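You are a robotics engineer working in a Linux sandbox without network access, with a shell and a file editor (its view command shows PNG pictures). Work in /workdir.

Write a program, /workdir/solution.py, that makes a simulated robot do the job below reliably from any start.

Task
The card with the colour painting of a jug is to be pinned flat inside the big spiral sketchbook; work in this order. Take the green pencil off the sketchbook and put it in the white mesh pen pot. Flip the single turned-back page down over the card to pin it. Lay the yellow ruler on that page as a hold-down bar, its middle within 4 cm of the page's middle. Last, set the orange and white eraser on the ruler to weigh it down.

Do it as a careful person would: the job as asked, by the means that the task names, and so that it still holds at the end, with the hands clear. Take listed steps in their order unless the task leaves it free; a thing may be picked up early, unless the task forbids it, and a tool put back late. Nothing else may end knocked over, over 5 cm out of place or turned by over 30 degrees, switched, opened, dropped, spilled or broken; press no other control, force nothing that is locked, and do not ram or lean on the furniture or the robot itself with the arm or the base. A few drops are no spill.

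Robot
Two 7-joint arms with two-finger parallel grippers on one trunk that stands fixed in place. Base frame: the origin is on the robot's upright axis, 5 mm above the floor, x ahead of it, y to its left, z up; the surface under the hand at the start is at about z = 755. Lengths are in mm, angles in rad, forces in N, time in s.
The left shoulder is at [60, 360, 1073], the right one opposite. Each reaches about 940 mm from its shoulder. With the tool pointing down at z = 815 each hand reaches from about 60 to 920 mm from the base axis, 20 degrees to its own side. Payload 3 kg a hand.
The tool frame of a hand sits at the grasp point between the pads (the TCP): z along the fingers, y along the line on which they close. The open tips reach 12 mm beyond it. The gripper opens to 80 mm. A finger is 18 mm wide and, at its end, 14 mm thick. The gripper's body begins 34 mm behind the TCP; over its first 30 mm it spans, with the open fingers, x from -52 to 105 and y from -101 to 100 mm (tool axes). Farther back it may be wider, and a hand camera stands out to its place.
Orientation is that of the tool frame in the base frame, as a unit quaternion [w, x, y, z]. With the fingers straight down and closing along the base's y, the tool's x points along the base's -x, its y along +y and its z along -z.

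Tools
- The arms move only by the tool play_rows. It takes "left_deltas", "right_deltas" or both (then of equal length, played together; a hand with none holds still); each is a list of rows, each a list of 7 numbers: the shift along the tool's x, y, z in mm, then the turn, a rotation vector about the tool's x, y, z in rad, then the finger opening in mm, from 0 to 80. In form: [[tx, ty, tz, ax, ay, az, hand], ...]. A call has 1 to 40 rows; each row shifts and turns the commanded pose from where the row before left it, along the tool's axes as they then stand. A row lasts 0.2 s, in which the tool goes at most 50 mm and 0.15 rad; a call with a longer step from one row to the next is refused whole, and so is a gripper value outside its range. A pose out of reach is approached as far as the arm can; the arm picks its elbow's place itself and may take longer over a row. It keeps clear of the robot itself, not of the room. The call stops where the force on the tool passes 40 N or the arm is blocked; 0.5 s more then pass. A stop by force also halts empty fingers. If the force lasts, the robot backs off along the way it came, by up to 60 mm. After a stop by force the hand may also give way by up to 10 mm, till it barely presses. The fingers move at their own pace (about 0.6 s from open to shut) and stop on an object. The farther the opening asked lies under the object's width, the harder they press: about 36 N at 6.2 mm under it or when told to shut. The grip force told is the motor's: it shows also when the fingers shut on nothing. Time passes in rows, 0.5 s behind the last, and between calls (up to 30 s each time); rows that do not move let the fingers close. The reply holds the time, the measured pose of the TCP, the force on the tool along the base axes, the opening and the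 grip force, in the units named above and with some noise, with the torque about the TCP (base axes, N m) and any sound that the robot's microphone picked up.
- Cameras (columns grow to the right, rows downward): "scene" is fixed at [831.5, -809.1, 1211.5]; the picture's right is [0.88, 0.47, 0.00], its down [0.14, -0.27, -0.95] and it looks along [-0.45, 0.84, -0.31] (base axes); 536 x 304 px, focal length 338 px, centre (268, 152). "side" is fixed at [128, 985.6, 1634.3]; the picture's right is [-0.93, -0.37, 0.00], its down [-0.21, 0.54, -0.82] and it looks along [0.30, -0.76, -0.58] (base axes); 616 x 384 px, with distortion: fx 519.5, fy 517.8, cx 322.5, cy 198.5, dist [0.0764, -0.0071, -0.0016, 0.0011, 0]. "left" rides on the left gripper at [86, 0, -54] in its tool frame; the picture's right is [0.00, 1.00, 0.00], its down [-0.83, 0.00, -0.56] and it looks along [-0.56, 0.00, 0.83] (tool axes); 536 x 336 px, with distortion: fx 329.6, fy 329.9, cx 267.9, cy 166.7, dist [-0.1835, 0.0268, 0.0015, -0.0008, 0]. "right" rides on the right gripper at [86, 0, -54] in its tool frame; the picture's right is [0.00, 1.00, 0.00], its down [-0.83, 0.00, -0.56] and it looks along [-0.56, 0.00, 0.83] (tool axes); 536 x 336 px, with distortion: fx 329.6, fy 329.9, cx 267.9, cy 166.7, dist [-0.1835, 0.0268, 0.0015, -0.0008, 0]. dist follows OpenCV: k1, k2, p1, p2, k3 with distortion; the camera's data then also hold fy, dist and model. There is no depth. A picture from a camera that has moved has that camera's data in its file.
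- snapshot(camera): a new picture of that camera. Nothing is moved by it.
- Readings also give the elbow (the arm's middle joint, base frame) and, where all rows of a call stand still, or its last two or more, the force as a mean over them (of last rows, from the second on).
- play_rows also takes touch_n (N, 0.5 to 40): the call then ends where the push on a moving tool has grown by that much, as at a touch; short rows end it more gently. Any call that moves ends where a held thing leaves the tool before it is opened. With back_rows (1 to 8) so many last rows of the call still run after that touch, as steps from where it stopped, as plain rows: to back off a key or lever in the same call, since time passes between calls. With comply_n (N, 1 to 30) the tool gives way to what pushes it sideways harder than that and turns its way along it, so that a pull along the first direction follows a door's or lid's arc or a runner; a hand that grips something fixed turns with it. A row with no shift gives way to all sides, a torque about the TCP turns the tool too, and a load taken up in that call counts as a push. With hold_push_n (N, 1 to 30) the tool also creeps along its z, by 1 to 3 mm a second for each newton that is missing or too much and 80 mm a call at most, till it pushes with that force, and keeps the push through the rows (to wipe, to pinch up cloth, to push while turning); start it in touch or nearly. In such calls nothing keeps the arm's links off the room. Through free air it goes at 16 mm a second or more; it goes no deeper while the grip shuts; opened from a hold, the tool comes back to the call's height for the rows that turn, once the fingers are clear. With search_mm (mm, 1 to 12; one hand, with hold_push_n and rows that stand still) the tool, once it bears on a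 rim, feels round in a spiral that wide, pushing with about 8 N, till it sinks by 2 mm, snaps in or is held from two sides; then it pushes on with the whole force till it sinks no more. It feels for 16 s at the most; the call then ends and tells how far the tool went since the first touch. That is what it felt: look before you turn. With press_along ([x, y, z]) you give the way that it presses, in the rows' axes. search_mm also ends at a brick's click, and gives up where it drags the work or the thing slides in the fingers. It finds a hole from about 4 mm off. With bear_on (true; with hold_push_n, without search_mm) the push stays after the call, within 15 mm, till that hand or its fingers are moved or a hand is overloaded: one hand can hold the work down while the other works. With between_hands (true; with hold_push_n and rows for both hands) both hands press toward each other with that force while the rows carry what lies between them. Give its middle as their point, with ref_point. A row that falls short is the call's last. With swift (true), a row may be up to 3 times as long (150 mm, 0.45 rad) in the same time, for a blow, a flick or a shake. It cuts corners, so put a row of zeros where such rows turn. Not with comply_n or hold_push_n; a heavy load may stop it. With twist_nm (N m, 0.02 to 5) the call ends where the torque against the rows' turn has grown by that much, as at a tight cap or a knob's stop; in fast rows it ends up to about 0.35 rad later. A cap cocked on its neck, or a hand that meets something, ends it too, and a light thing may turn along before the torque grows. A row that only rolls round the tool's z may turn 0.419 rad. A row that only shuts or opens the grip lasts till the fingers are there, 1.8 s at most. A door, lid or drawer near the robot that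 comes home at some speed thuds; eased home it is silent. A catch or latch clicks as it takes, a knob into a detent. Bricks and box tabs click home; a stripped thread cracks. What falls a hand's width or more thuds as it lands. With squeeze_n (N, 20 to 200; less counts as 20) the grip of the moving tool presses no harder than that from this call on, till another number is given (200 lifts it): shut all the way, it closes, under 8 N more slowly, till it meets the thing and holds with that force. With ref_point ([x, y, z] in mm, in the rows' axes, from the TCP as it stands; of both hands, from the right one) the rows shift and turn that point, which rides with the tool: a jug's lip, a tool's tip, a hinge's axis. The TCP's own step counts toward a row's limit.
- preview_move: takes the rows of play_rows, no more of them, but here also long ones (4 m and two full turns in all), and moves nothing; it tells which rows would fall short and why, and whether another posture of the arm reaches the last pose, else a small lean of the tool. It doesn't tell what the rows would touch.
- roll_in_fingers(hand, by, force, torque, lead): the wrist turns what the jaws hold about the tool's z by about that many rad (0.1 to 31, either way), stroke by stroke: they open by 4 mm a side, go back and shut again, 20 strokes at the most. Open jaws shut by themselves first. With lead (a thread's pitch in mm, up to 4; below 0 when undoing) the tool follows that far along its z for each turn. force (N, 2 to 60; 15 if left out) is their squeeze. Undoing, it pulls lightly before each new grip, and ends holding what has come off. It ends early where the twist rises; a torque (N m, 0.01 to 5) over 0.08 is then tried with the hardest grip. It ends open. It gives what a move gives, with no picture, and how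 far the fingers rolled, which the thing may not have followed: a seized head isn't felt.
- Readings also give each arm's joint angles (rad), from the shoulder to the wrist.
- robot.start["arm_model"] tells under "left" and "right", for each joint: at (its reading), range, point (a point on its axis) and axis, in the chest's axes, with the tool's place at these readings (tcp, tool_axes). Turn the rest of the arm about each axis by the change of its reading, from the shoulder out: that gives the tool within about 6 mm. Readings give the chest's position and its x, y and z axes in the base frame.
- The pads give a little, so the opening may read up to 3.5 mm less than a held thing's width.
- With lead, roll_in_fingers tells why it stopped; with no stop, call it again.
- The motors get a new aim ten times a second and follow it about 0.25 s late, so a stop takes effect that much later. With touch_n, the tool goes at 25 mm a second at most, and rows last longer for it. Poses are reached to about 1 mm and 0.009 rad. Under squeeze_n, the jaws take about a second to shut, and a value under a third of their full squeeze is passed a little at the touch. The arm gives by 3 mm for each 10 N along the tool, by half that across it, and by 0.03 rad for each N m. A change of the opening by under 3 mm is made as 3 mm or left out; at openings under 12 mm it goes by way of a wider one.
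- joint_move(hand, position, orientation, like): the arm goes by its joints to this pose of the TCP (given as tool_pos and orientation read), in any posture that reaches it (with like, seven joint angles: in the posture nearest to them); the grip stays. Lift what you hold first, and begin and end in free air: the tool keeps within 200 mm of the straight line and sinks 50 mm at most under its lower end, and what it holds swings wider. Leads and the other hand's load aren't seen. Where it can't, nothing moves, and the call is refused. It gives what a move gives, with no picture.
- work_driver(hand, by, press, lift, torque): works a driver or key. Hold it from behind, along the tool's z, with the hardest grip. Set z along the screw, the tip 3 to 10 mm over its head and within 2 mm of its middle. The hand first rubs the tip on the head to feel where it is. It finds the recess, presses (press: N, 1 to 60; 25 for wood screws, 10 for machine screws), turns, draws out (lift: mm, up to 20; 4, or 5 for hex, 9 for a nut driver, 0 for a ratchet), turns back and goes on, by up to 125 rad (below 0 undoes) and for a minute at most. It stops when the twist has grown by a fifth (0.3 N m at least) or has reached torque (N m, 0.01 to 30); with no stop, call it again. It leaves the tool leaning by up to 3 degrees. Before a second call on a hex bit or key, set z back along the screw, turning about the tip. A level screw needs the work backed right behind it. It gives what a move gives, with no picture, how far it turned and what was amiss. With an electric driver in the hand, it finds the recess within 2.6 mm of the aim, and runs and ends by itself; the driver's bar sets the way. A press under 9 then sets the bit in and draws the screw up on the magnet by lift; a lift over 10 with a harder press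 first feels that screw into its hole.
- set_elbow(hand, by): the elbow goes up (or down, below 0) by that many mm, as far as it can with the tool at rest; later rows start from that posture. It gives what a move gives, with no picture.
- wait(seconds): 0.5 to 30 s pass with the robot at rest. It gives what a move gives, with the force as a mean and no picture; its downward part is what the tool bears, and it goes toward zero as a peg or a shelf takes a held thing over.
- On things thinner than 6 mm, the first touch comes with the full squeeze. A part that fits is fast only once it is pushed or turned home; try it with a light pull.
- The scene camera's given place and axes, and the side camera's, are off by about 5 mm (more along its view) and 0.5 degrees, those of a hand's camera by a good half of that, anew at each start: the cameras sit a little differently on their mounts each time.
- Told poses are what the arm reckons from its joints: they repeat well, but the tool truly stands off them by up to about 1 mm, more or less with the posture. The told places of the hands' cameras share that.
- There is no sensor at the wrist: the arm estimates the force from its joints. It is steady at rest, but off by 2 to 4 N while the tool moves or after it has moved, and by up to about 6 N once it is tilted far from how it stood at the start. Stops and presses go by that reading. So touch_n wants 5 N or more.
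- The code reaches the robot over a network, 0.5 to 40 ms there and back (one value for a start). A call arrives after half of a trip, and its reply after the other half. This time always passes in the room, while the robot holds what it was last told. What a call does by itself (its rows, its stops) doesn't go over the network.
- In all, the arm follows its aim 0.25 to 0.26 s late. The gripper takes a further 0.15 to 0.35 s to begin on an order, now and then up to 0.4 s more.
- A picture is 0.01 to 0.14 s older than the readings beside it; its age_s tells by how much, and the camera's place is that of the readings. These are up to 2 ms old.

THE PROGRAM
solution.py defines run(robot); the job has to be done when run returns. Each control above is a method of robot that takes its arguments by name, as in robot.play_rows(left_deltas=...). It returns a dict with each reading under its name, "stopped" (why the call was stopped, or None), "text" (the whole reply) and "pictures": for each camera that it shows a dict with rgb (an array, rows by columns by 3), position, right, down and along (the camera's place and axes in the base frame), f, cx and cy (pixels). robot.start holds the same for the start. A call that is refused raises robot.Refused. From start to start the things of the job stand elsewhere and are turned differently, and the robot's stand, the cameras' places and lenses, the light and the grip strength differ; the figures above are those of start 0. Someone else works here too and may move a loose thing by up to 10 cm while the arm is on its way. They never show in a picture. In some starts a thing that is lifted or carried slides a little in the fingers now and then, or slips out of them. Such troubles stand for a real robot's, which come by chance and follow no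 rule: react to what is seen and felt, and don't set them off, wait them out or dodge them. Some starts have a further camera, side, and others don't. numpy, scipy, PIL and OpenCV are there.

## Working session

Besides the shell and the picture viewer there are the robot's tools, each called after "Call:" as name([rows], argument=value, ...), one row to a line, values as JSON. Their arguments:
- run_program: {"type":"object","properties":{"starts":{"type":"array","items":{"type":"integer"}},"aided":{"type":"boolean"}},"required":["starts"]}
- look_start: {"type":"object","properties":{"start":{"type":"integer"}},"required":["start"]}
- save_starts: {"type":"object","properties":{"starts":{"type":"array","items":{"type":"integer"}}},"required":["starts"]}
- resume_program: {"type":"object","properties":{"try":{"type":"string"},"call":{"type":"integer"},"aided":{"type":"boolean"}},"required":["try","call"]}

Start 0 reads:
time_s: 0.0
left_tool_pos: [572.2, 326.6, 1190.2]
left_orientation: [0.0, 0.0, 1.0, 0.0]
left_force: [0.0, 0.0, 0.0]
left_moment: [0.0, 0.0, 0.0]
left_grip_width: 80.0
left_gripper_force: 0.0
left_joint angles: [0.014, -0.155, 0.047, 1.939, 0.007, 1.358, 0.059]
left_elbow: [91.8, 355.8, 1398.1]
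right_tool_pos: [607.2, -220.4, 1154.8]
right_orientation: [0.0, 0.0, 1.0, 0.0]
right_force: [0.0, 0.0, 0.0]
right_moment: [0.0, 0.0, 0.0]
right_grip_width: 80.0
right_gripper_force: 0.1
right_joint angles: [0.161, 0.007, 0.089, 1.845, 0.0, 1.29, 0.25]
right_elbow: [142.1, -339.1, 1388.1]
chest position: [-0.0, -0.1, 1072.9]
chest axes: [[1.0, 0.0, 0.0], [0.0, 1.0, 0.0], [0.0, 0.0, 1.0]]
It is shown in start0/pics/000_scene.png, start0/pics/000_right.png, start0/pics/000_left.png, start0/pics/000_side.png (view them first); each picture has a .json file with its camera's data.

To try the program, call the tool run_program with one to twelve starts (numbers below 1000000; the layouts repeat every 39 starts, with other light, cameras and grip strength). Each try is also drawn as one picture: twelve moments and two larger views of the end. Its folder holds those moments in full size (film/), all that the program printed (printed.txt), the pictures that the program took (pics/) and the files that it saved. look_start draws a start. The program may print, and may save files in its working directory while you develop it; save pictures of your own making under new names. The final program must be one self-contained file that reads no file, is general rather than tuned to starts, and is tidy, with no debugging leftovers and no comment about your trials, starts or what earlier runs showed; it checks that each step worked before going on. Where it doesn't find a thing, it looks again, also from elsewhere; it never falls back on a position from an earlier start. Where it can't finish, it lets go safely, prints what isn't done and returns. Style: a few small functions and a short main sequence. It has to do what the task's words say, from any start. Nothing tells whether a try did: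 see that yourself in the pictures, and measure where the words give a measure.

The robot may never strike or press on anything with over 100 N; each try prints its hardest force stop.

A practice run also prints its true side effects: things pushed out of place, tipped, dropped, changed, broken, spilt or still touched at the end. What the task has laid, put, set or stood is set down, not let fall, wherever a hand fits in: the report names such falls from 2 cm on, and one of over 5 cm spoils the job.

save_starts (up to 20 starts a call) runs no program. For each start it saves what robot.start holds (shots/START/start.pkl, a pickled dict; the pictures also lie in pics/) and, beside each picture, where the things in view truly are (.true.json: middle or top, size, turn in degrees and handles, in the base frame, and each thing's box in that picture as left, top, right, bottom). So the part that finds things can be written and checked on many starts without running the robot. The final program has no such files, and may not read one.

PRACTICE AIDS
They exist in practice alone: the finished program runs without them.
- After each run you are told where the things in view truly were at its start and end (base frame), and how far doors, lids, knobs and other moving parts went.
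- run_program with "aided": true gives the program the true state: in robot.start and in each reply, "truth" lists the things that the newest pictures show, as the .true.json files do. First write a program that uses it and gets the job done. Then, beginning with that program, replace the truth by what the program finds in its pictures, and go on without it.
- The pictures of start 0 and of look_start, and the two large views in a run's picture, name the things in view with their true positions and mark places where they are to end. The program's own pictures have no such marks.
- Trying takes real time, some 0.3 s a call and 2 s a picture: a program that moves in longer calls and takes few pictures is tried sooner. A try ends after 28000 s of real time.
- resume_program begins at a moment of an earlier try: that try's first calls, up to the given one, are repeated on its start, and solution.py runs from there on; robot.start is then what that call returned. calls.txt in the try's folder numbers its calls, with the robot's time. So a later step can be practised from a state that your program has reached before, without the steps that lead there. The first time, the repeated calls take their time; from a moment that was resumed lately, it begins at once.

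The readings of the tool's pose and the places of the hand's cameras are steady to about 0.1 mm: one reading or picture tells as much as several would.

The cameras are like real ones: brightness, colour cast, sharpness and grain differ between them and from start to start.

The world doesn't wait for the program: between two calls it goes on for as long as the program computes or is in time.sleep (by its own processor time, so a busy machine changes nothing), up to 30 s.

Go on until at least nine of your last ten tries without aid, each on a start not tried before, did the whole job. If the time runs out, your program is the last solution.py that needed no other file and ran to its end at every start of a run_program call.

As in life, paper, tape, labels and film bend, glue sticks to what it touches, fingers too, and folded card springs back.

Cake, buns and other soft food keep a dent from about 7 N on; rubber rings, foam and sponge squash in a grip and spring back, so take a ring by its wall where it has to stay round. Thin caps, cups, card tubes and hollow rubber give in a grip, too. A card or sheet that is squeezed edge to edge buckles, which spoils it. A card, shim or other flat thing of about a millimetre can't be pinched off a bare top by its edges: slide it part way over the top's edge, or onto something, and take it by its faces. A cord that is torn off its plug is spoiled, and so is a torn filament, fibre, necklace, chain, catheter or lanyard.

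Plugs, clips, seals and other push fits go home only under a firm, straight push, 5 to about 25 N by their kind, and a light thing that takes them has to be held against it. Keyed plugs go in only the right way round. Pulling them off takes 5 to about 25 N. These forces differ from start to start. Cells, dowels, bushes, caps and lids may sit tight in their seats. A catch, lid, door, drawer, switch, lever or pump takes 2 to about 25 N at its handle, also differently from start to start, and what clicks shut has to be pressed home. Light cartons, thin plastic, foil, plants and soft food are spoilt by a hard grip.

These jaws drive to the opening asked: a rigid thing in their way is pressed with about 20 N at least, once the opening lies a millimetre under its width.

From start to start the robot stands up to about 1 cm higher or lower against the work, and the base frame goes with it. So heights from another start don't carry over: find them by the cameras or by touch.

```bash
cd /workdir; ls -laR . | head -50; cat start0/pics/*.json; nproc; free -g; python3 -c "import cv2, scipy, numpy; print(cv2.__version__, scipy.__version__, numpy.__version__)"; pip list 2>/dev/null
```

```text
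.:
total 16
drwxr-xr-x  4 agent agent 4096 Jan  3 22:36 .
drwxr-xr-x 22 root  root  4096 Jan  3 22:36 ..
drwxr-xr-x  2 agent agent 4096 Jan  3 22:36 pics
drwxr-xr-x  3 agent agent 4096 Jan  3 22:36 start0

./pics:
total 8
drwxr-xr-x 2 agent agent 4096 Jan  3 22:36 .
drwxr-xr-x 4 agent agent 4096 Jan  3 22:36 ..

./start0:
total 12
drwxr-xr-x 3 agent agent 4096 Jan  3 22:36 .
drwxr-xr-x 4 agent agent 4096 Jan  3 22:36 ..
drwxr-xr-x 2 agent agent 4096 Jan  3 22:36 pics

./start0/pics:
total 1128
drwxr-xr-x 2 agent agent   4096 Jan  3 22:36 .
drwxr-xr-x 3 agent agent   4096 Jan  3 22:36 ..
-rw-r--r-- 1 agent agent    272 Jan  1  1970 000_left.json
-rw-r--r-- 1 agent agent 229753 Jan  1  1970 000_left.png
-rw-r--r-- 1 agent agent    273 Jan  1  1970 000_right.json
-rw-r--r-- 1 agent agent 255462 Jan  1  1970 000_right.png
-rw-r--r-- 1 agent agent    195 Jan  1  1970 000_scene.json
-rw-r--r-- 1 agent agent 271957 Jan  1  1970 000_scene.png
-rw-r--r-- 1 agent agent    276 Jan  1  1970 000_side.json
-rw-r--r-- 1 agent agent 360599 Jan  1  1970 000_side.png
{"position": [486.0, 326.2, 1244.5], "right": [-0.0008, 1.0, 0.0005], "down": [0.8269, 0.0004, 0.5624], "along": [0.5624, 0.0008, -0.8269], "f": 329.6, "cx": 267.9, "cy": 166.7, "fy": 329.9, "dist": [-0.1835, 0.0268, 0.0015, -0.0008, 0], "model": "radial", "age_s": 0.089}{"position": [521.7, -220.7, 1209.3], "right": [-0.0015, 1.0, 0.0014], "down": [0.8265, 0.0004, 0.5628], "along": [0.5628, 0.0019, -0.8265], "f": 329.6, "cx": 267.9, "cy": 166.7, "fy": 329.9, "dist": [-0.1835, 0.0268, 0.0015, -0.0008, 0], "model": "radial", "age_s": 0.112}{"position": [831.5, -809.1, 1211.5], "right": [0.8811, 0.473, 0.0], "down": [0.1446, -0.2694, -0.9521], "along": [-0.4503, 0.8389, -0.3058], "f": 338.3, "cx": 268.0, "cy": 152.0, "age_s": 0.093}{"position":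 [128.0, 985.6, 1634.3], "right": [-0.9303, -0.3667, 0.0], "down": [-0.2115, 0.5367, -0.8168], "along": [0.2995, -0.7599, -0.5769], "f": 519.5, "cx": 322.5, "cy": 198.5, "fy": 517.8, "dist": [0.0764, -0.0071, -0.0016, 0.0011, 0], "model": "radial", "age_s": 0.116}2
               total        used        free      shared  buff/cache   available
Mem:               3           0           3           0           0           3
Swap:              0           0           0
4.12.0 1.16.1 2.3.5
```

View /workdir/start0/pics/000_scene.png

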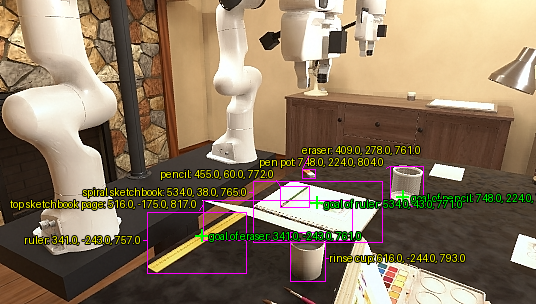

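View /workdir/start0/pics/000_right.png

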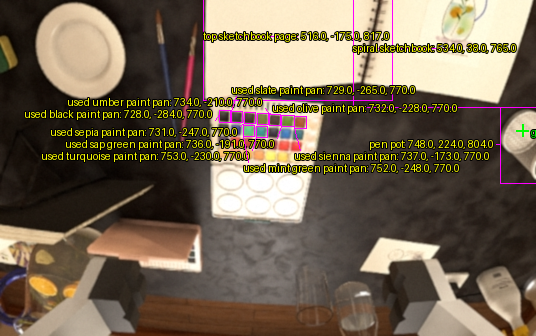

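View /workdir/start0/pics/000_left.png

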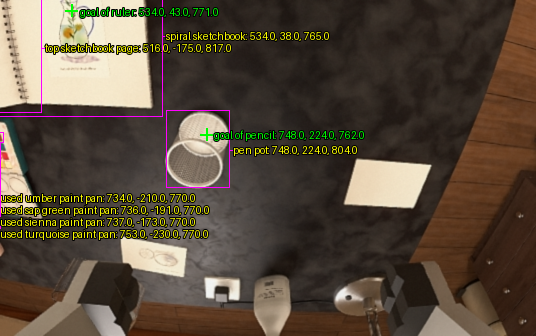

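View /workdir/start0/pics/000_side.png

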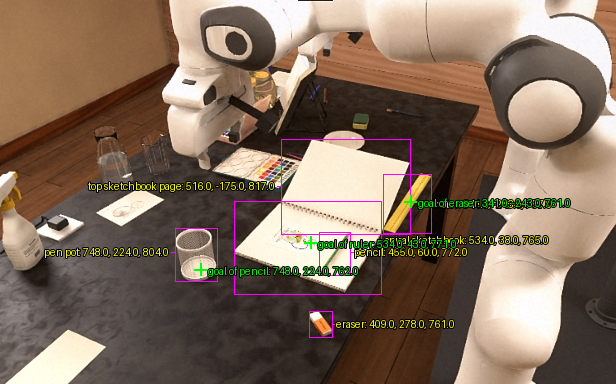

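Call:
save_starts(starts=[0,1,2,3,4,5,6,7,8,9,10,11,12,13,14,15,16,17,18,19])

```text
shots/0: start.pkl, pics/000_scene.true.json, pics/000_right.true.json, pics/000_left.true.json, pics/000_side.true.json
shots/1: start.pkl, pics/000_scene.true.json, pics/000_right.true.json, pics/000_left.true.json, pics/000_side.true.json
shots/2: start.pkl, pics/000_scene.true.json, pics/000_right.true.json, pics/000_left.true.json, pics/000_side.true.json
shots/3: start.pkl, pics/000_scene.true.json, pics/000_right.true.json, pics/000_left.true.json, pics/000_side.true.json
shots/4: start.pkl, pics/000_scene.true.json, pics/000_right.true.json, pics/000_left.true.json, pics/000_side.true.json
shots/5: start.pkl, pics/000_scene.true.json, pics/000_right.true.json, pics/000_left.true.json, pics/000_side.true.json
shots/6: start.pkl, pics/000_scene.true.json, pics/000_right.true.json, pics/000_left.true.json, pics/000_side.true.json
shots/7: start.pkl, pics/000_scene.true.json, pics/000_right.true.json, pics/000_left.true.json, pics/000_side.true.json
shots/8: start.pkl, pics/000_scene.true.json, pics/000_right.true.json, pics/000_left.true.json, pics/000_side.true.json
shots/9: start.pkl, pics/000_scene.true.json, pics/000_right.true.json, pics/000_left.true.json, pics/000_side.true.json
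shots/10: start.pkl, pics/000_scene.true.json, pics/000_right.true.json, pics/000_left.true.json, pics/000_side.true.json
shots/11: start.pkl, pics/000_scene.true.json, pics/000_right.true.json, pics/000_left.true.json, pics/000_side.true.json
shots/12: start.pkl, pics/000_scene.true.json, pics/000_right.true.json, pics/000_left.true.json, pics/000_side.true.json
shots/13: start.pkl, pics/000_scene.true.json, pics/000_right.true.json, pics/000_left.true.json, pics/000_side.true.json
shots/14: start.pkl, pics/000_scene.true.json, pics/000_right.true.json, pics/000_left.true.json, pics/000_side.true.json
shots/15: start.pkl, pics/000_scene.true.json, pics/000_right.true.json, pics/000_left.true.json, pics/000_side.true.json
shots/16: start.pkl, pics/000_scene.true.json, pics/000_right.true.json, pics/000_left.true.json, pics/000_side.true.json
shots/17: start.pkl, pics/000_scene.true.json, pics/000_right.true.json, pics/000_left.true.json, pics/000_side.true.json
shots/18: start.pkl, pics/000_scene.true.json, pics/000_right.true.json, pics/000_left.true.json, pics/000_side.true.json
shots/19: start.pkl, pics/000_scene.true.json, pics/000_right.true.json, pics/000_left.true.json, pics/000_side.true.json
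```

```bash
cd /workdir; ls shots/0 shots/0/pics; for f in shots/0/pics/*true.json; do echo $f; cat $f; echo; done; python3 -c "
import pickle
s=pickle.load(open('shots/0/start.pkl','rb'))
for k,v in s.items():
    if k=='pictures':
        for c,p in v.items(): print(c,{a:(b if a!='rgb' else b.shape) for a,b in p.items()})
    else: print(k,repr(v))
"
```

```text
shots/0:
pics
start.pkl

shots/0/pics:
000_left.json
000_left.png
000_left.true.json
000_right.json
000_right.png
000_right.true.json
000_scene.json
000_scene.png
000_scene.true.json
000_side.json
000_side.png
000_side.true.json
shots/0/pics/000_left.true.json
{"time_s": 0.0, "things": [{"name": "pencil", "centre": [455.0, 60.0, 772.0], "size": [172.0, 8.0, 8.0], "yaw": 85.0, "tilt": 0, "foot_top_z": [768.0, 775.0]}, {"name": "pen pot", "centre": [748.0, 224.0, 804.0], "size": [80.0, 80.0, 98.0], "yaw": 3.0, "tilt": 0, "foot_top_z": [755.0, 853.0], "box": [166, 110, 229, 187]}, {"name": "top sketchbook page", "centre": [516.0, -175.0, 817.0], "handles": [[630.0, -286.0, 872.0]], "moves": "turns", "axis": [1.0, -0.08, 0.0], "pivot": [525.0, -72.0, 765.0], "now": 151.7, "shut_open": [0.0, 178.0], "box": [-19, -11, 41, 112]}, {"name": "ruler", "centre": [341.0, -243.0, 757.0], "size": [312.0, 34.0, 3.0], "yaw": 84.0, "tilt": 0, "foot_top_z": [755.0, 758.0]}, {"name": "spiral sketchbook", "centre": [534.0, 38.0, 765.0], "size": [240.0, 305.0, 19.0], "yaw": 85.0, "tilt": 0, "foot_top_z": [755.0, 774.0], "box": [-15, -28, 162, 116]}, {"name": "eraser", "centre": [409.0, 278.0, 761.0], "size": [62.0, 22.0, 12.0], "yaw": -40.0, "tilt": 0, "foot_top_z": [755.0, 767.0]}, {"name": "rinse cup", "centre": [616.0, -244.0, 793.0], "size": [72.0, 70.0, 75.0], "yaw": 85.0, "tilt": 0, "foot_top_z": [755.0, 830.0]}, {"name": "used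 olive paint pan", "centre": [732.0, -228.0, 770.0], "size": [15.0, 17.0, 8.0], "yaw": -95.0, "tilt": 0, "foot_top_z": [766.0, 774.0]}, {"name": "used sepia paint pan", "centre": [731.0, -247.0, 770.0], "size": [15.0, 17.0, 8.0], "yaw": -95.0, "tilt": 0, "foot_top_z": [766.0, 774.0]}, {"name": "used umber paint pan", "centre": [734.0, -210.0, 770.0], "size": [15.0, 17.0, 8.0], "yaw": -95.0, "tilt": 0, "foot_top_z": [766.0, 774.0], "box": [-20, 132, -12, 141]}, {"name": "used slate paint pan", "centre": [729.0, -265.0, 770.0], "size": [15.0, 17.0, 8.0], "yaw": -95.0, "tilt": 0, "foot_top_z": [766.0, 774.0]}, {"name": "used sap green paint pan", "centre": [736.0, -191.0, 770.0], "size": [15.0, 17.0, 8.0], "yaw": -95.0, "tilt": 0, "foot_top_z": [766.0, 774.0], "box": [-13, 132, -4, 141]}, {"name": "used black paint pan", "centre": [728.0, -284.0, 770.0], "size": [15.0, 17.0, 8.0], "yaw": -95.0, "tilt": 0, "foot_top_z": [766.0, 774.0]}, {"name": "used sienna paint pan", "centre": [737.0, -173.0, 770.0], "size": [15.0, 17.0, 8.0], "yaw": -95.0, "tilt": 0, "foot_top_z": [766.0, 774.0], "box": [-6, 132, 3, 142]}, {"name": "used turquoise paint pan", "centre": [753.0, -230.0, 770.0], "size": [15.0, 17.0, 8.0], "yaw": -95.0, "tilt": 0, "foot_top_z": [766.0, 774.0], "box": [-21, 141, -15, 149]}, {"name": "used mint green paint pan", "centre": [752.0, -248.0, 770.0], "size": [15.0, 17.0, 8.0], "yaw": -95.0, "tilt": 0, "foot_top_z": [766.0, 774.0]}]}
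shots/0/pics/000_right.true.json
{"time_s": 0.0, "things": [{"name": "pencil", "centre": [455.0, 60.0, 772.0], "size": [172.0, 8.0, 8.0], "yaw": 85.0, "tilt": 0, "foot_top_z": [768.0, 775.0]}, {"name": "pen pot", "centre": [748.0, 224.0, 804.0], "size": [80.0, 80.0, 98.0], "yaw": 3.0, "tilt": 0, "foot_top_z": [755.0, 853.0], "box": [500, 107, 555, 183]}, {"name": "top sketchbook page", "centre": [516.0, -175.0, 817.0], "handles": [[630.0, -286.0, 872.0]], "moves": "turns", "axis": [1.0, -0.08, 0.0], "pivot": [525.0, -72.0, 765.0], "now": 151.7, "shut_open": [0.0, 178.0], "box": [203, -31, 392, 100]}, {"name": "ruler", "centre": [341.0, -243.0, 757.0], "size": [312.0, 34.0, 3.0], "yaw": 84.0, "tilt": 0, "foot_top_z": [755.0, 758.0]}, {"name": "spiral sketchbook", "centre": [534.0, 38.0, 765.0], "size": [240.0, 305.0, 19.0], "yaw": 85.0, "tilt": 0, "foot_top_z": [755.0, 774.0], "box": [353, -29, 548, 107]}, {"name": "eraser", "centre": [409.0, 278.0, 761.0], "size": [62.0, 22.0, 12.0], "yaw": -40.0, "tilt": 0, "foot_top_z": [755.0, 767.0]}, {"name": "rinse cup", "centre": [616.0, -244.0, 793.0], "size": [72.0, 70.0, 75.0], "yaw": 85.0, "tilt": 0, "foot_top_z": [755.0, 830.0]}, {"name": "used olive paint pan", "centre": [732.0, -228.0, 770.0], "size": [15.0, 17.0, 8.0], "yaw": -95.0, "tilt": 0, "foot_top_z": [766.0, 774.0], "box": [257, 113, 268, 124]}, {"name": "used sepia paint pan", "centre": [731.0, -247.0, 770.0], "size": [15.0, 17.0, 8.0], "yaw": -95.0, "tilt": 0, "foot_top_z": [766.0, 774.0], "box": [244, 112, 255, 123]}, {"name": "used umber paint pan", "centre": [734.0, -210.0, 770.0], "size": [15.0, 17.0, 8.0], "yaw": -95.0, "tilt": 0, "foot_top_z": [766.0, 774.0], "box": [269, 114, 280, 125]}, {"name": "used slate paint pan", "centre": [729.0, -265.0, 770.0], "size":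 [15.0, 17.0, 8.0], "yaw": -95.0, "tilt": 0, "foot_top_z": [766.0, 774.0], "box": [231, 111, 242, 122]}, {"name": "used sap green paint pan", "centre": [736.0, -191.0, 770.0], "size": [15.0, 17.0, 8.0], "yaw": -95.0, "tilt": 0, "foot_top_z": [766.0, 774.0], "box": [281, 115, 294, 126]}, {"name": "used black paint pan", "centre": [728.0, -284.0, 770.0], "size": [15.0, 17.0, 8.0], "yaw": -95.0, "tilt": 0, "foot_top_z": [766.0, 774.0], "box": [219, 110, 230, 122]}, {"name": "used sienna paint pan", "centre": [737.0, -173.0, 770.0], "size": [15.0, 17.0, 8.0], "yaw": -95.0, "tilt": 0, "foot_top_z": [766.0, 774.0], "box": [294, 116, 306, 128]}, {"name": "used turquoise paint pan", "centre": [753.0, -230.0, 770.0], "size": [15.0, 17.0, 8.0], "yaw": -95.0, "tilt": 0, "foot_top_z": [766.0, 774.0], "box": [256, 126, 267, 137]}, {"name": "used mint green paint pan", "centre": [752.0, -248.0, 770.0], "size": [15.0, 17.0, 8.0], "yaw": -95.0, "tilt": 0, "foot_top_z": [766.0, 774.0], "box": [243, 125, 254, 136]}]}
shots/0/pics/000_scene.true.json
{"time_s": 0.0, "things": [{"name": "pencil", "centre": [455.0, 60.0, 772.0], "size": [172.0, 8.0, 8.0], "yaw": 85.0, "tilt": 0, "foot_top_z": [768.0, 775.0], "box": [280, 186, 309, 207]}, {"name": "pen pot", "centre": [748.0, 224.0, 804.0], "size": [80.0, 80.0, 98.0], "yaw": 3.0, "tilt": 0, "foot_top_z": [755.0, 853.0], "box": [390, 166, 423, 206]}, {"name": "top sketchbook page", "centre": [516.0, -175.0, 817.0], "handles": [[630.0, -286.0, 872.0]], "moves": "turns", "axis": [1.0, -0.08, 0.0], "pivot": [525.0, -72.0, 765.0], "now": 151.7, "shut_open": [0.0, 178.0], "box": [203, 200, 352, 240]}, {"name": "ruler", "centre": [341.0, -243.0, 757.0], "size": [312.0, 34.0, 3.0], "yaw": 84.0, "tilt": 0, "foot_top_z": [755.0, 758.0], "box": [147, 212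, 246, 273]}, {"name": "spiral sketchbook", "centre": [534.0, 38.0, 765.0], "size": [240.0, 305.0, 19.0], "yaw": 85.0, "tilt": 0, "foot_top_z": [755.0, 774.0], "box": [253, 181, 382, 242]}, {"name": "eraser", "centre": [409.0, 278.0, 761.0], "size": [62.0, 22.0, 12.0], "yaw": -40.0, "tilt": 0, "foot_top_z": [755.0, 767.0], "box": [302, 169, 315, 178]}, {"name": "rinse cup", "centre": [616.0, -244.0, 793.0], "size": [72.0, 70.0, 75.0], "yaw": 85.0, "tilt": 0, "foot_top_z": [755.0, 830.0], "box": [290, 232, 325, 281]}, {"name": "used olive paint pan", "centre": [732.0, -228.0, 770.0], "size": [15.0, 17.0, 8.0], "yaw": -95.0, "tilt": 0, "foot_top_z": [766.0, 774.0]}, {"name": "used sepia paint pan", "centre": [731.0, -247.0, 770.0], "size": [15.0, 17.0, 8.0], "yaw": -95.0, "tilt": 0, "foot_top_z": [766.0, 774.0]}, {"name": "used umber paint pan", "centre": [734.0, -210.0, 770.0], "size": [15.0, 17.0, 8.0], "yaw": -95.0, "tilt": 0, "foot_top_z": [766.0, 774.0]}, {"name": "used slate paint pan", "centre": [729.0, -265.0, 770.0], "size": [15.0, 17.0, 8.0], "yaw": -95.0, "tilt": 0, "foot_top_z": [766.0, 774.0]}, {"name": "used sap green paint pan", "centre": [736.0, -191.0, 770.0], "size": [15.0, 17.0, 8.0], "yaw": -95.0, "tilt": 0, "foot_top_z": [766.0, 774.0]}, {"name": "used black paint pan", "centre": [728.0, -284.0, 770.0], "size": [15.0, 17.0, 8.0], "yaw": -95.0, "tilt": 0, "foot_top_z": [766.0, 774.0]}, {"name": "used sienna paint pan", "centre": [737.0, -173.0, 770.0], "size": [15.0, 17.0, 8.0], "yaw": -95.0, "tilt": 0, "foot_top_z": [766.0, 774.0]}, {"name": "used turquoise paint pan", "centre": [753.0, -230.0, 770.0], "size": [15.0, 17.0, 8.0], "yaw": -95.0, "tilt": 0, "foot_top_z": [766.0, 774.0]}, {"name": "used mint green paint pan", "centre": [752.0, -248.0, 770.0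], "size": [15.0, 17.0, 8.0], "yaw": -95.0, "tilt": 0, "foot_top_z": [766.0, 774.0]}]}
shots/0/pics/000_side.true.json
{"time_s": 0.0, "things": [{"name": "pencil", "centre": [455.0, 60.0, 772.0], "size": [172.0, 8.0, 8.0], "yaw": 85.0, "tilt": 0, "foot_top_z": [768.0, 775.0], "box": [319, 232, 350, 275]}, {"name": "pen pot", "centre": [748.0, 224.0, 804.0], "size": [80.0, 80.0, 98.0], "yaw": 3.0, "tilt": 0, "foot_top_z": [755.0, 853.0], "box": [175, 228, 217, 281]}, {"name": "top sketchbook page", "centre": [516.0, -175.0, 817.0], "handles": [[630.0, -286.0, 872.0]], "moves": "turns", "axis": [1.0, -0.08, 0.0], "pivot": [525.0, -72.0, 765.0], "now": 151.7, "shut_open": [0.0, 178.0], "box": [281, 139, 410, 234]}, {"name": "ruler", "centre": [341.0, -243.0, 757.0], "size": [312.0, 34.0, 3.0], "yaw": 84.0, "tilt": 0, "foot_top_z": [755.0, 758.0], "box": [383, 174, 431, 233]}, {"name": "spiral sketchbook", "centre": [534.0, 38.0, 765.0], "size": [240.0, 305.0, 19.0], "yaw": 85.0, "tilt": 0, "foot_top_z": [755.0, 774.0], "box": [234, 201, 381, 294]}, {"name": "eraser", "centre": [409.0, 278.0, 761.0], "size": [62.0, 22.0, 12.0], "yaw": -40.0, "tilt": 0, "foot_top_z": [755.0, 767.0], "box": [309, 311, 332, 337]}, {"name": "rinse cup", "centre": [616.0, -244.0, 793.0], "size": [72.0, 70.0, 75.0], "yaw": 85.0, "tilt": 0, "foot_top_z": [755.0, 830.0]}, {"name": "used olive paint pan", "centre": [732.0, -228.0, 770.0], "size": [15.0, 17.0, 8.0], "yaw": -95.0, "tilt": 0, "foot_top_z": [766.0, 774.0]}, {"name": "used sepia paint pan", "centre": [731.0, -247.0, 770.0], "size": [15.0, 17.0, 8.0], "yaw": -95.0, "tilt": 0, "foot_top_z": [766.0, 774.0]}, {"name": "used umber paint pan", "centre": [734.0, -210.0, 770.0], "size": [15.0, 17.0, 8.0], "yaw": -95.0, "tilt": 0, "foot_top_z": [766.0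, 774.0]}, {"name": "used slate paint pan", "centre": [729.0, -265.0, 770.0], "size": [15.0, 17.0, 8.0], "yaw": -95.0, "tilt": 0, "foot_top_z": [766.0, 774.0]}, {"name": "used sap green paint pan", "centre": [736.0, -191.0, 770.0], "size": [15.0, 17.0, 8.0], "yaw": -95.0, "tilt": 0, "foot_top_z": [766.0, 774.0]}, {"name": "used black paint pan", "centre": [728.0, -284.0, 770.0], "size": [15.0, 17.0, 8.0], "yaw": -95.0, "tilt": 0, "foot_top_z": [766.0, 774.0]}, {"name": "used sienna paint pan", "centre": [737.0, -173.0, 770.0], "size": [15.0, 17.0, 8.0], "yaw": -95.0, "tilt": 0, "foot_top_z": [766.0, 774.0]}, {"name": "used turquoise paint pan", "centre": [753.0, -230.0, 770.0], "size": [15.0, 17.0, 8.0], "yaw": -95.0, "tilt": 0, "foot_top_z": [766.0, 774.0]}, {"name": "used mint green paint pan", "centre": [752.0, -248.0, 770.0], "size": [15.0, 17.0, 8.0], "yaw": -95.0, "tilt": 0, "foot_top_z": [766.0, 774.0]}]}
stopped None
text 'time_s: 0.0\nleft_tool_pos: [572.2, 326.6, 1190.2]\nleft_orientation: [0.0, 0.0, 1.0, 0.0]\nleft_force: [0.0, 0.0, 0.0]\nleft_moment: [0.0, 0.0, 0.0]\nleft_grip_width: 80.0\nleft_gripper_force: 0.0\nleft_joint angles: [0.014, -0.155, 0.047, 1.939, 0.007, 1.358, 0.059]\nleft_elbow: [91.8, 355.8, 1398.1]\nright_tool_pos: [607.2, -220.4, 1154.8]\nright_orientation: [0.0, 0.0, 1.0, 0.0]\nright_force: [0.0, 0.0, 0.0]\nright_moment: [0.0, 0.0, 0.0]\nright_grip_width: 80.0\nright_gripper_force: 0.1\nright_joint angles: [0.161, 0.007, 0.089, 1.845, 0.0, 1.29, 0.25]\nright_elbow: [142.1, -339.1, 1388.1]\nchest position: [-0.0, -0.1, 1072.9]\nchest axes: [[1.0, 0.0, 0.0], [0.0, 1.0, 0.0], [0.0, 0.0, 1.0]]'
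time_s 0.0
left_tool_pos [572.2, 326.6, 1190.2]
left_orientation [0.0, 0.0, 1.0, 0.0]
left_force [0.0, 0.0, 0.0]
left_moment [0.0, 0.0, 0.0]
left_grip_width 80.0
left_gripper_force 0.0
left_joint angles [0.014, -0.155, 0.047, 1.939, 0.007, 1.358, 0.059]
left_elbow [91.8, 355.8, 1398.1]
right_tool_pos [607.2, -220.4, 1154.8]
right_orientation [0.0, 0.0, 1.0, 0.0]
right_force [0.0, 0.0, 0.0]
right_moment [0.0, 0.0, 0.0]
right_grip_width 80.0
right_gripper_force 0.1
right_joint angles [0.161, 0.007, 0.089, 1.845, 0.0, 1.29, 0.25]
right_elbow [142.1, -339.1, 1388.1]
chest position [-0.0, -0.1, 1072.9]
chest axes [[1.0, 0.0, 0.0], [0.0, 1.0, 0.0], [0.0, 0.0, 1.0]]
scene {'position': array([ 831.5, -809.1, 1211.5]), 'right': array([0.8811, 0.473 , 0.    ]), 'down': array([ 0.1446, -0.2694, -0.9521]), 'along': array([-0.4503,  0.8389, -0.3058]), 'f': 338.3, 'cx': 268.0, 'cy': 152.0, 'age_s': 0.093, 'rgb': (304, 536, 3)}
right {'position': array([ 521.7, -220.7, 1209.3]), 'right': array([-0.0015,  1.    ,  0.0014]), 'down': array([8.265e-01, 4.000e-04, 5.628e-01]), 'along': array([ 0.5628,  0.0019, -0.8265]), 'f': 329.6, 'cx': 267.9, 'cy': 166.7, 'fy': 329.9, 'dist': array([-0.1835,  0.0268,  0.0015, -0.0008,  0.    ]), 'model': 'radial', 'age_s': 0.112, 'rgb': (336, 536, 3)}
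left {'position': array([ 486. ,  326.2, 1244.5]), 'right': array([-8.e-04,  1.e+00,  5.e-04]), 'down': array([8.269e-01, 4.000e-04, 5.624e-01]), 'along': array([ 5.624e-01,  8.000e-04, -8.269e-01]), 'f': 329.6, 'cx': 267.9, 'cy': 166.7, 'fy': 329.9, 'dist': array([-0.1835,  0.0268,  0.0015, -0.0008,  0.    ]), 'model': 'radial', 'age_s': 0.089, 'rgb': (336, 536, 3)}
side {'position': array([ 128. ,  985.6, 1634.3]), 'right': array([-0.9303, -0.3667,  0.    ]), 'down': array([-0.2115,  0.5367, -0.8168]), 'along': array([ 0.2995, -0.7599, -0.5769]), 'f': 519.5, 'cx': 322.5, 'cy': 198.5, 'fy': 517.8, 'dist': array([ 0.0764, -0.0071, -0.0016,  0.0011,  0.    ]), 'model': 'radial', 'age_s': 0.116, 'rgb': (384, 616, 3)}
arm_model {'left': {'at': [0.01361, -0.15516, 0.04765, 1.93906, 0.00733, 1.35804, 0.05899], 'range': [[-2.86234, 2.86234], [-1.72788, 1.72788], [-2.86234, 2.86234], [0.10472, 3.03687], [-2.86234, 2.86234], [-0.57596, 3.12414], [-3.64774, 2.07694]], 'point': [[60.0, 360.0, 0.0], [60.0, 360.0, 0.0], [11.1, 360.7, 312.2], [92.5, 355.6, 324.9], [484.5, 331.9, 324.4], [484.5, 331.9, 324.4], [572.4, 326.7, 217.3]], 'axis': [[0.0, 0.0, -1.0], [0.0136, 0.9999, 0.0], [0.1546, -0.0021, -0.988], [0.0605, 0.9981, 0.0074], [-0.9757, 0.0576, 0.2115], [0.059, 0.9983, 0.0001], [0.0003, -0.0002, 1.0]], 'slides': [False, False, False, False, False, False, False], 'tcp': [572.3, 326.7, 117.3], 'tool_axes': [[-1.0, 0.0, 0.0003], [0.0, 1.0, 0.0002], [-0.0003, 0.0002, -1.0]]}, 'right': {'at': [0.16127, 0.00681, 0.08866, 1.84394, -0.00017, 1.29015, 0.24941], 'range': [[-2.86234, 2.86234], [-1.72788, 1.72788], [-2.86234, 2.86234], [0.10472, 3.03687], [-2.86234, 2.86234], [-0.57596, 3.12414], [-3.64774, 2.07694]], 'point': [[60.0, -360.0, 0.0], [60.0, -360.0, 0.0], [62.1, -359.7, 316.0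], [142.0, -339.3, 315.4], [521.7, -242.3, 288.6], [521.7, -242.3, 288.6], [607.0, -220.5, 181.7]], 'axis': [[0.0, 0.0, 1.0], [-0.1605, 0.987, 0.0], [0.0067, 0.0011, 1.0], [-0.2473, 0.9689, 0.0006], [0.9312, 0.2378, -0.2763], [-0.2473, 0.9689, 0.0005], [0.0005, 0.0006, -1.0]], 'slides': [False, False, False, False, False, False, False], 'tcp': [607.1, -220.4, 81.7], 'tool_axes': [[-1.0, -0.0005, -0.0005], [-0.0005, 1.0, 0.0006], [0.0005, 0.0006, -1.0]]}}
```

Call:
save_starts(starts=[20,21,22,23,24,25,26,27,28,29,30,31,32,33,34,35,36,37,38])

```text
shots/20: start.pkl, pics/000_scene.true.json, pics/000_right.true.json, pics/000_left.true.json, pics/000_side.true.json
shots/21: start.pkl, pics/000_scene.true.json, pics/000_right.true.json, pics/000_left.true.json, pics/000_side.true.json
shots/22: start.pkl, pics/000_scene.true.json, pics/000_right.true.json, pics/000_left.true.json, pics/000_side.true.json
shots/23: start.pkl, pics/000_scene.true.json, pics/000_right.true.json, pics/000_left.true.json, pics/000_side.true.json
shots/24: start.pkl, pics/000_scene.true.json, pics/000_right.true.json, pics/000_left.true.json, pics/000_side.true.json
shots/25: start.pkl, pics/000_scene.true.json, pics/000_right.true.json, pics/000_left.true.json, pics/000_side.true.json
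shots/26: start.pkl, pics/000_scene.true.json, pics/000_right.true.json, pics/000_left.true.json, pics/000_side.true.json
shots/27: start.pkl, pics/000_scene.true.json, pics/000_right.true.json, pics/000_left.true.json, pics/000_side.true.json
shots/28: start.pkl, pics/000_scene.true.json, pics/000_right.true.json, pics/000_left.true.json, pics/000_side.true.json
shots/29: start.pkl, pics/000_scene.true.json, pics/000_right.true.json, pics/000_left.true.json, pics/000_side.true.json
shots/30: start.pkl, pics/000_scene.true.json, pics/000_right.true.json, pics/000_left.true.json, pics/000_side.true.json
shots/31: start.pkl, pics/000_scene.true.json, pics/000_right.true.json, pics/000_left.true.json, pics/000_side.true.json
shots/32: start.pkl, pics/000_scene.true.json, pics/000_right.true.json, pics/000_left.true.json, pics/000_side.true.json
shots/33: start.pkl, pics/000_scene.true.json, pics/000_right.true.json, pics/000_left.true.json, pics/000_side.true.json
shots/34: start.pkl, pics/000_scene.true.json, pics/000_right.true.json, pics/000_left.true.json, pics/000_side.true.json
shots/35: start.pkl, pics/000_scene.true.json, pics/000_right.true.json, pics/000_left.true.json, pics/000_side.true.json
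shots/36: start.pkl, pics/000_scene.true.json, pics/000_right.true.json, pics/000_left.true.json, pics/000_side.true.json
shots/37: start.pkl, pics/000_scene.true.json, pics/000_right.true.json, pics/000_left.true.json, pics/000_side.true.json
shots/38: start.pkl, pics/000_scene.true.json, pics/000_right.true.json, pics/000_left.true.json, pics/000_side.true.json
```

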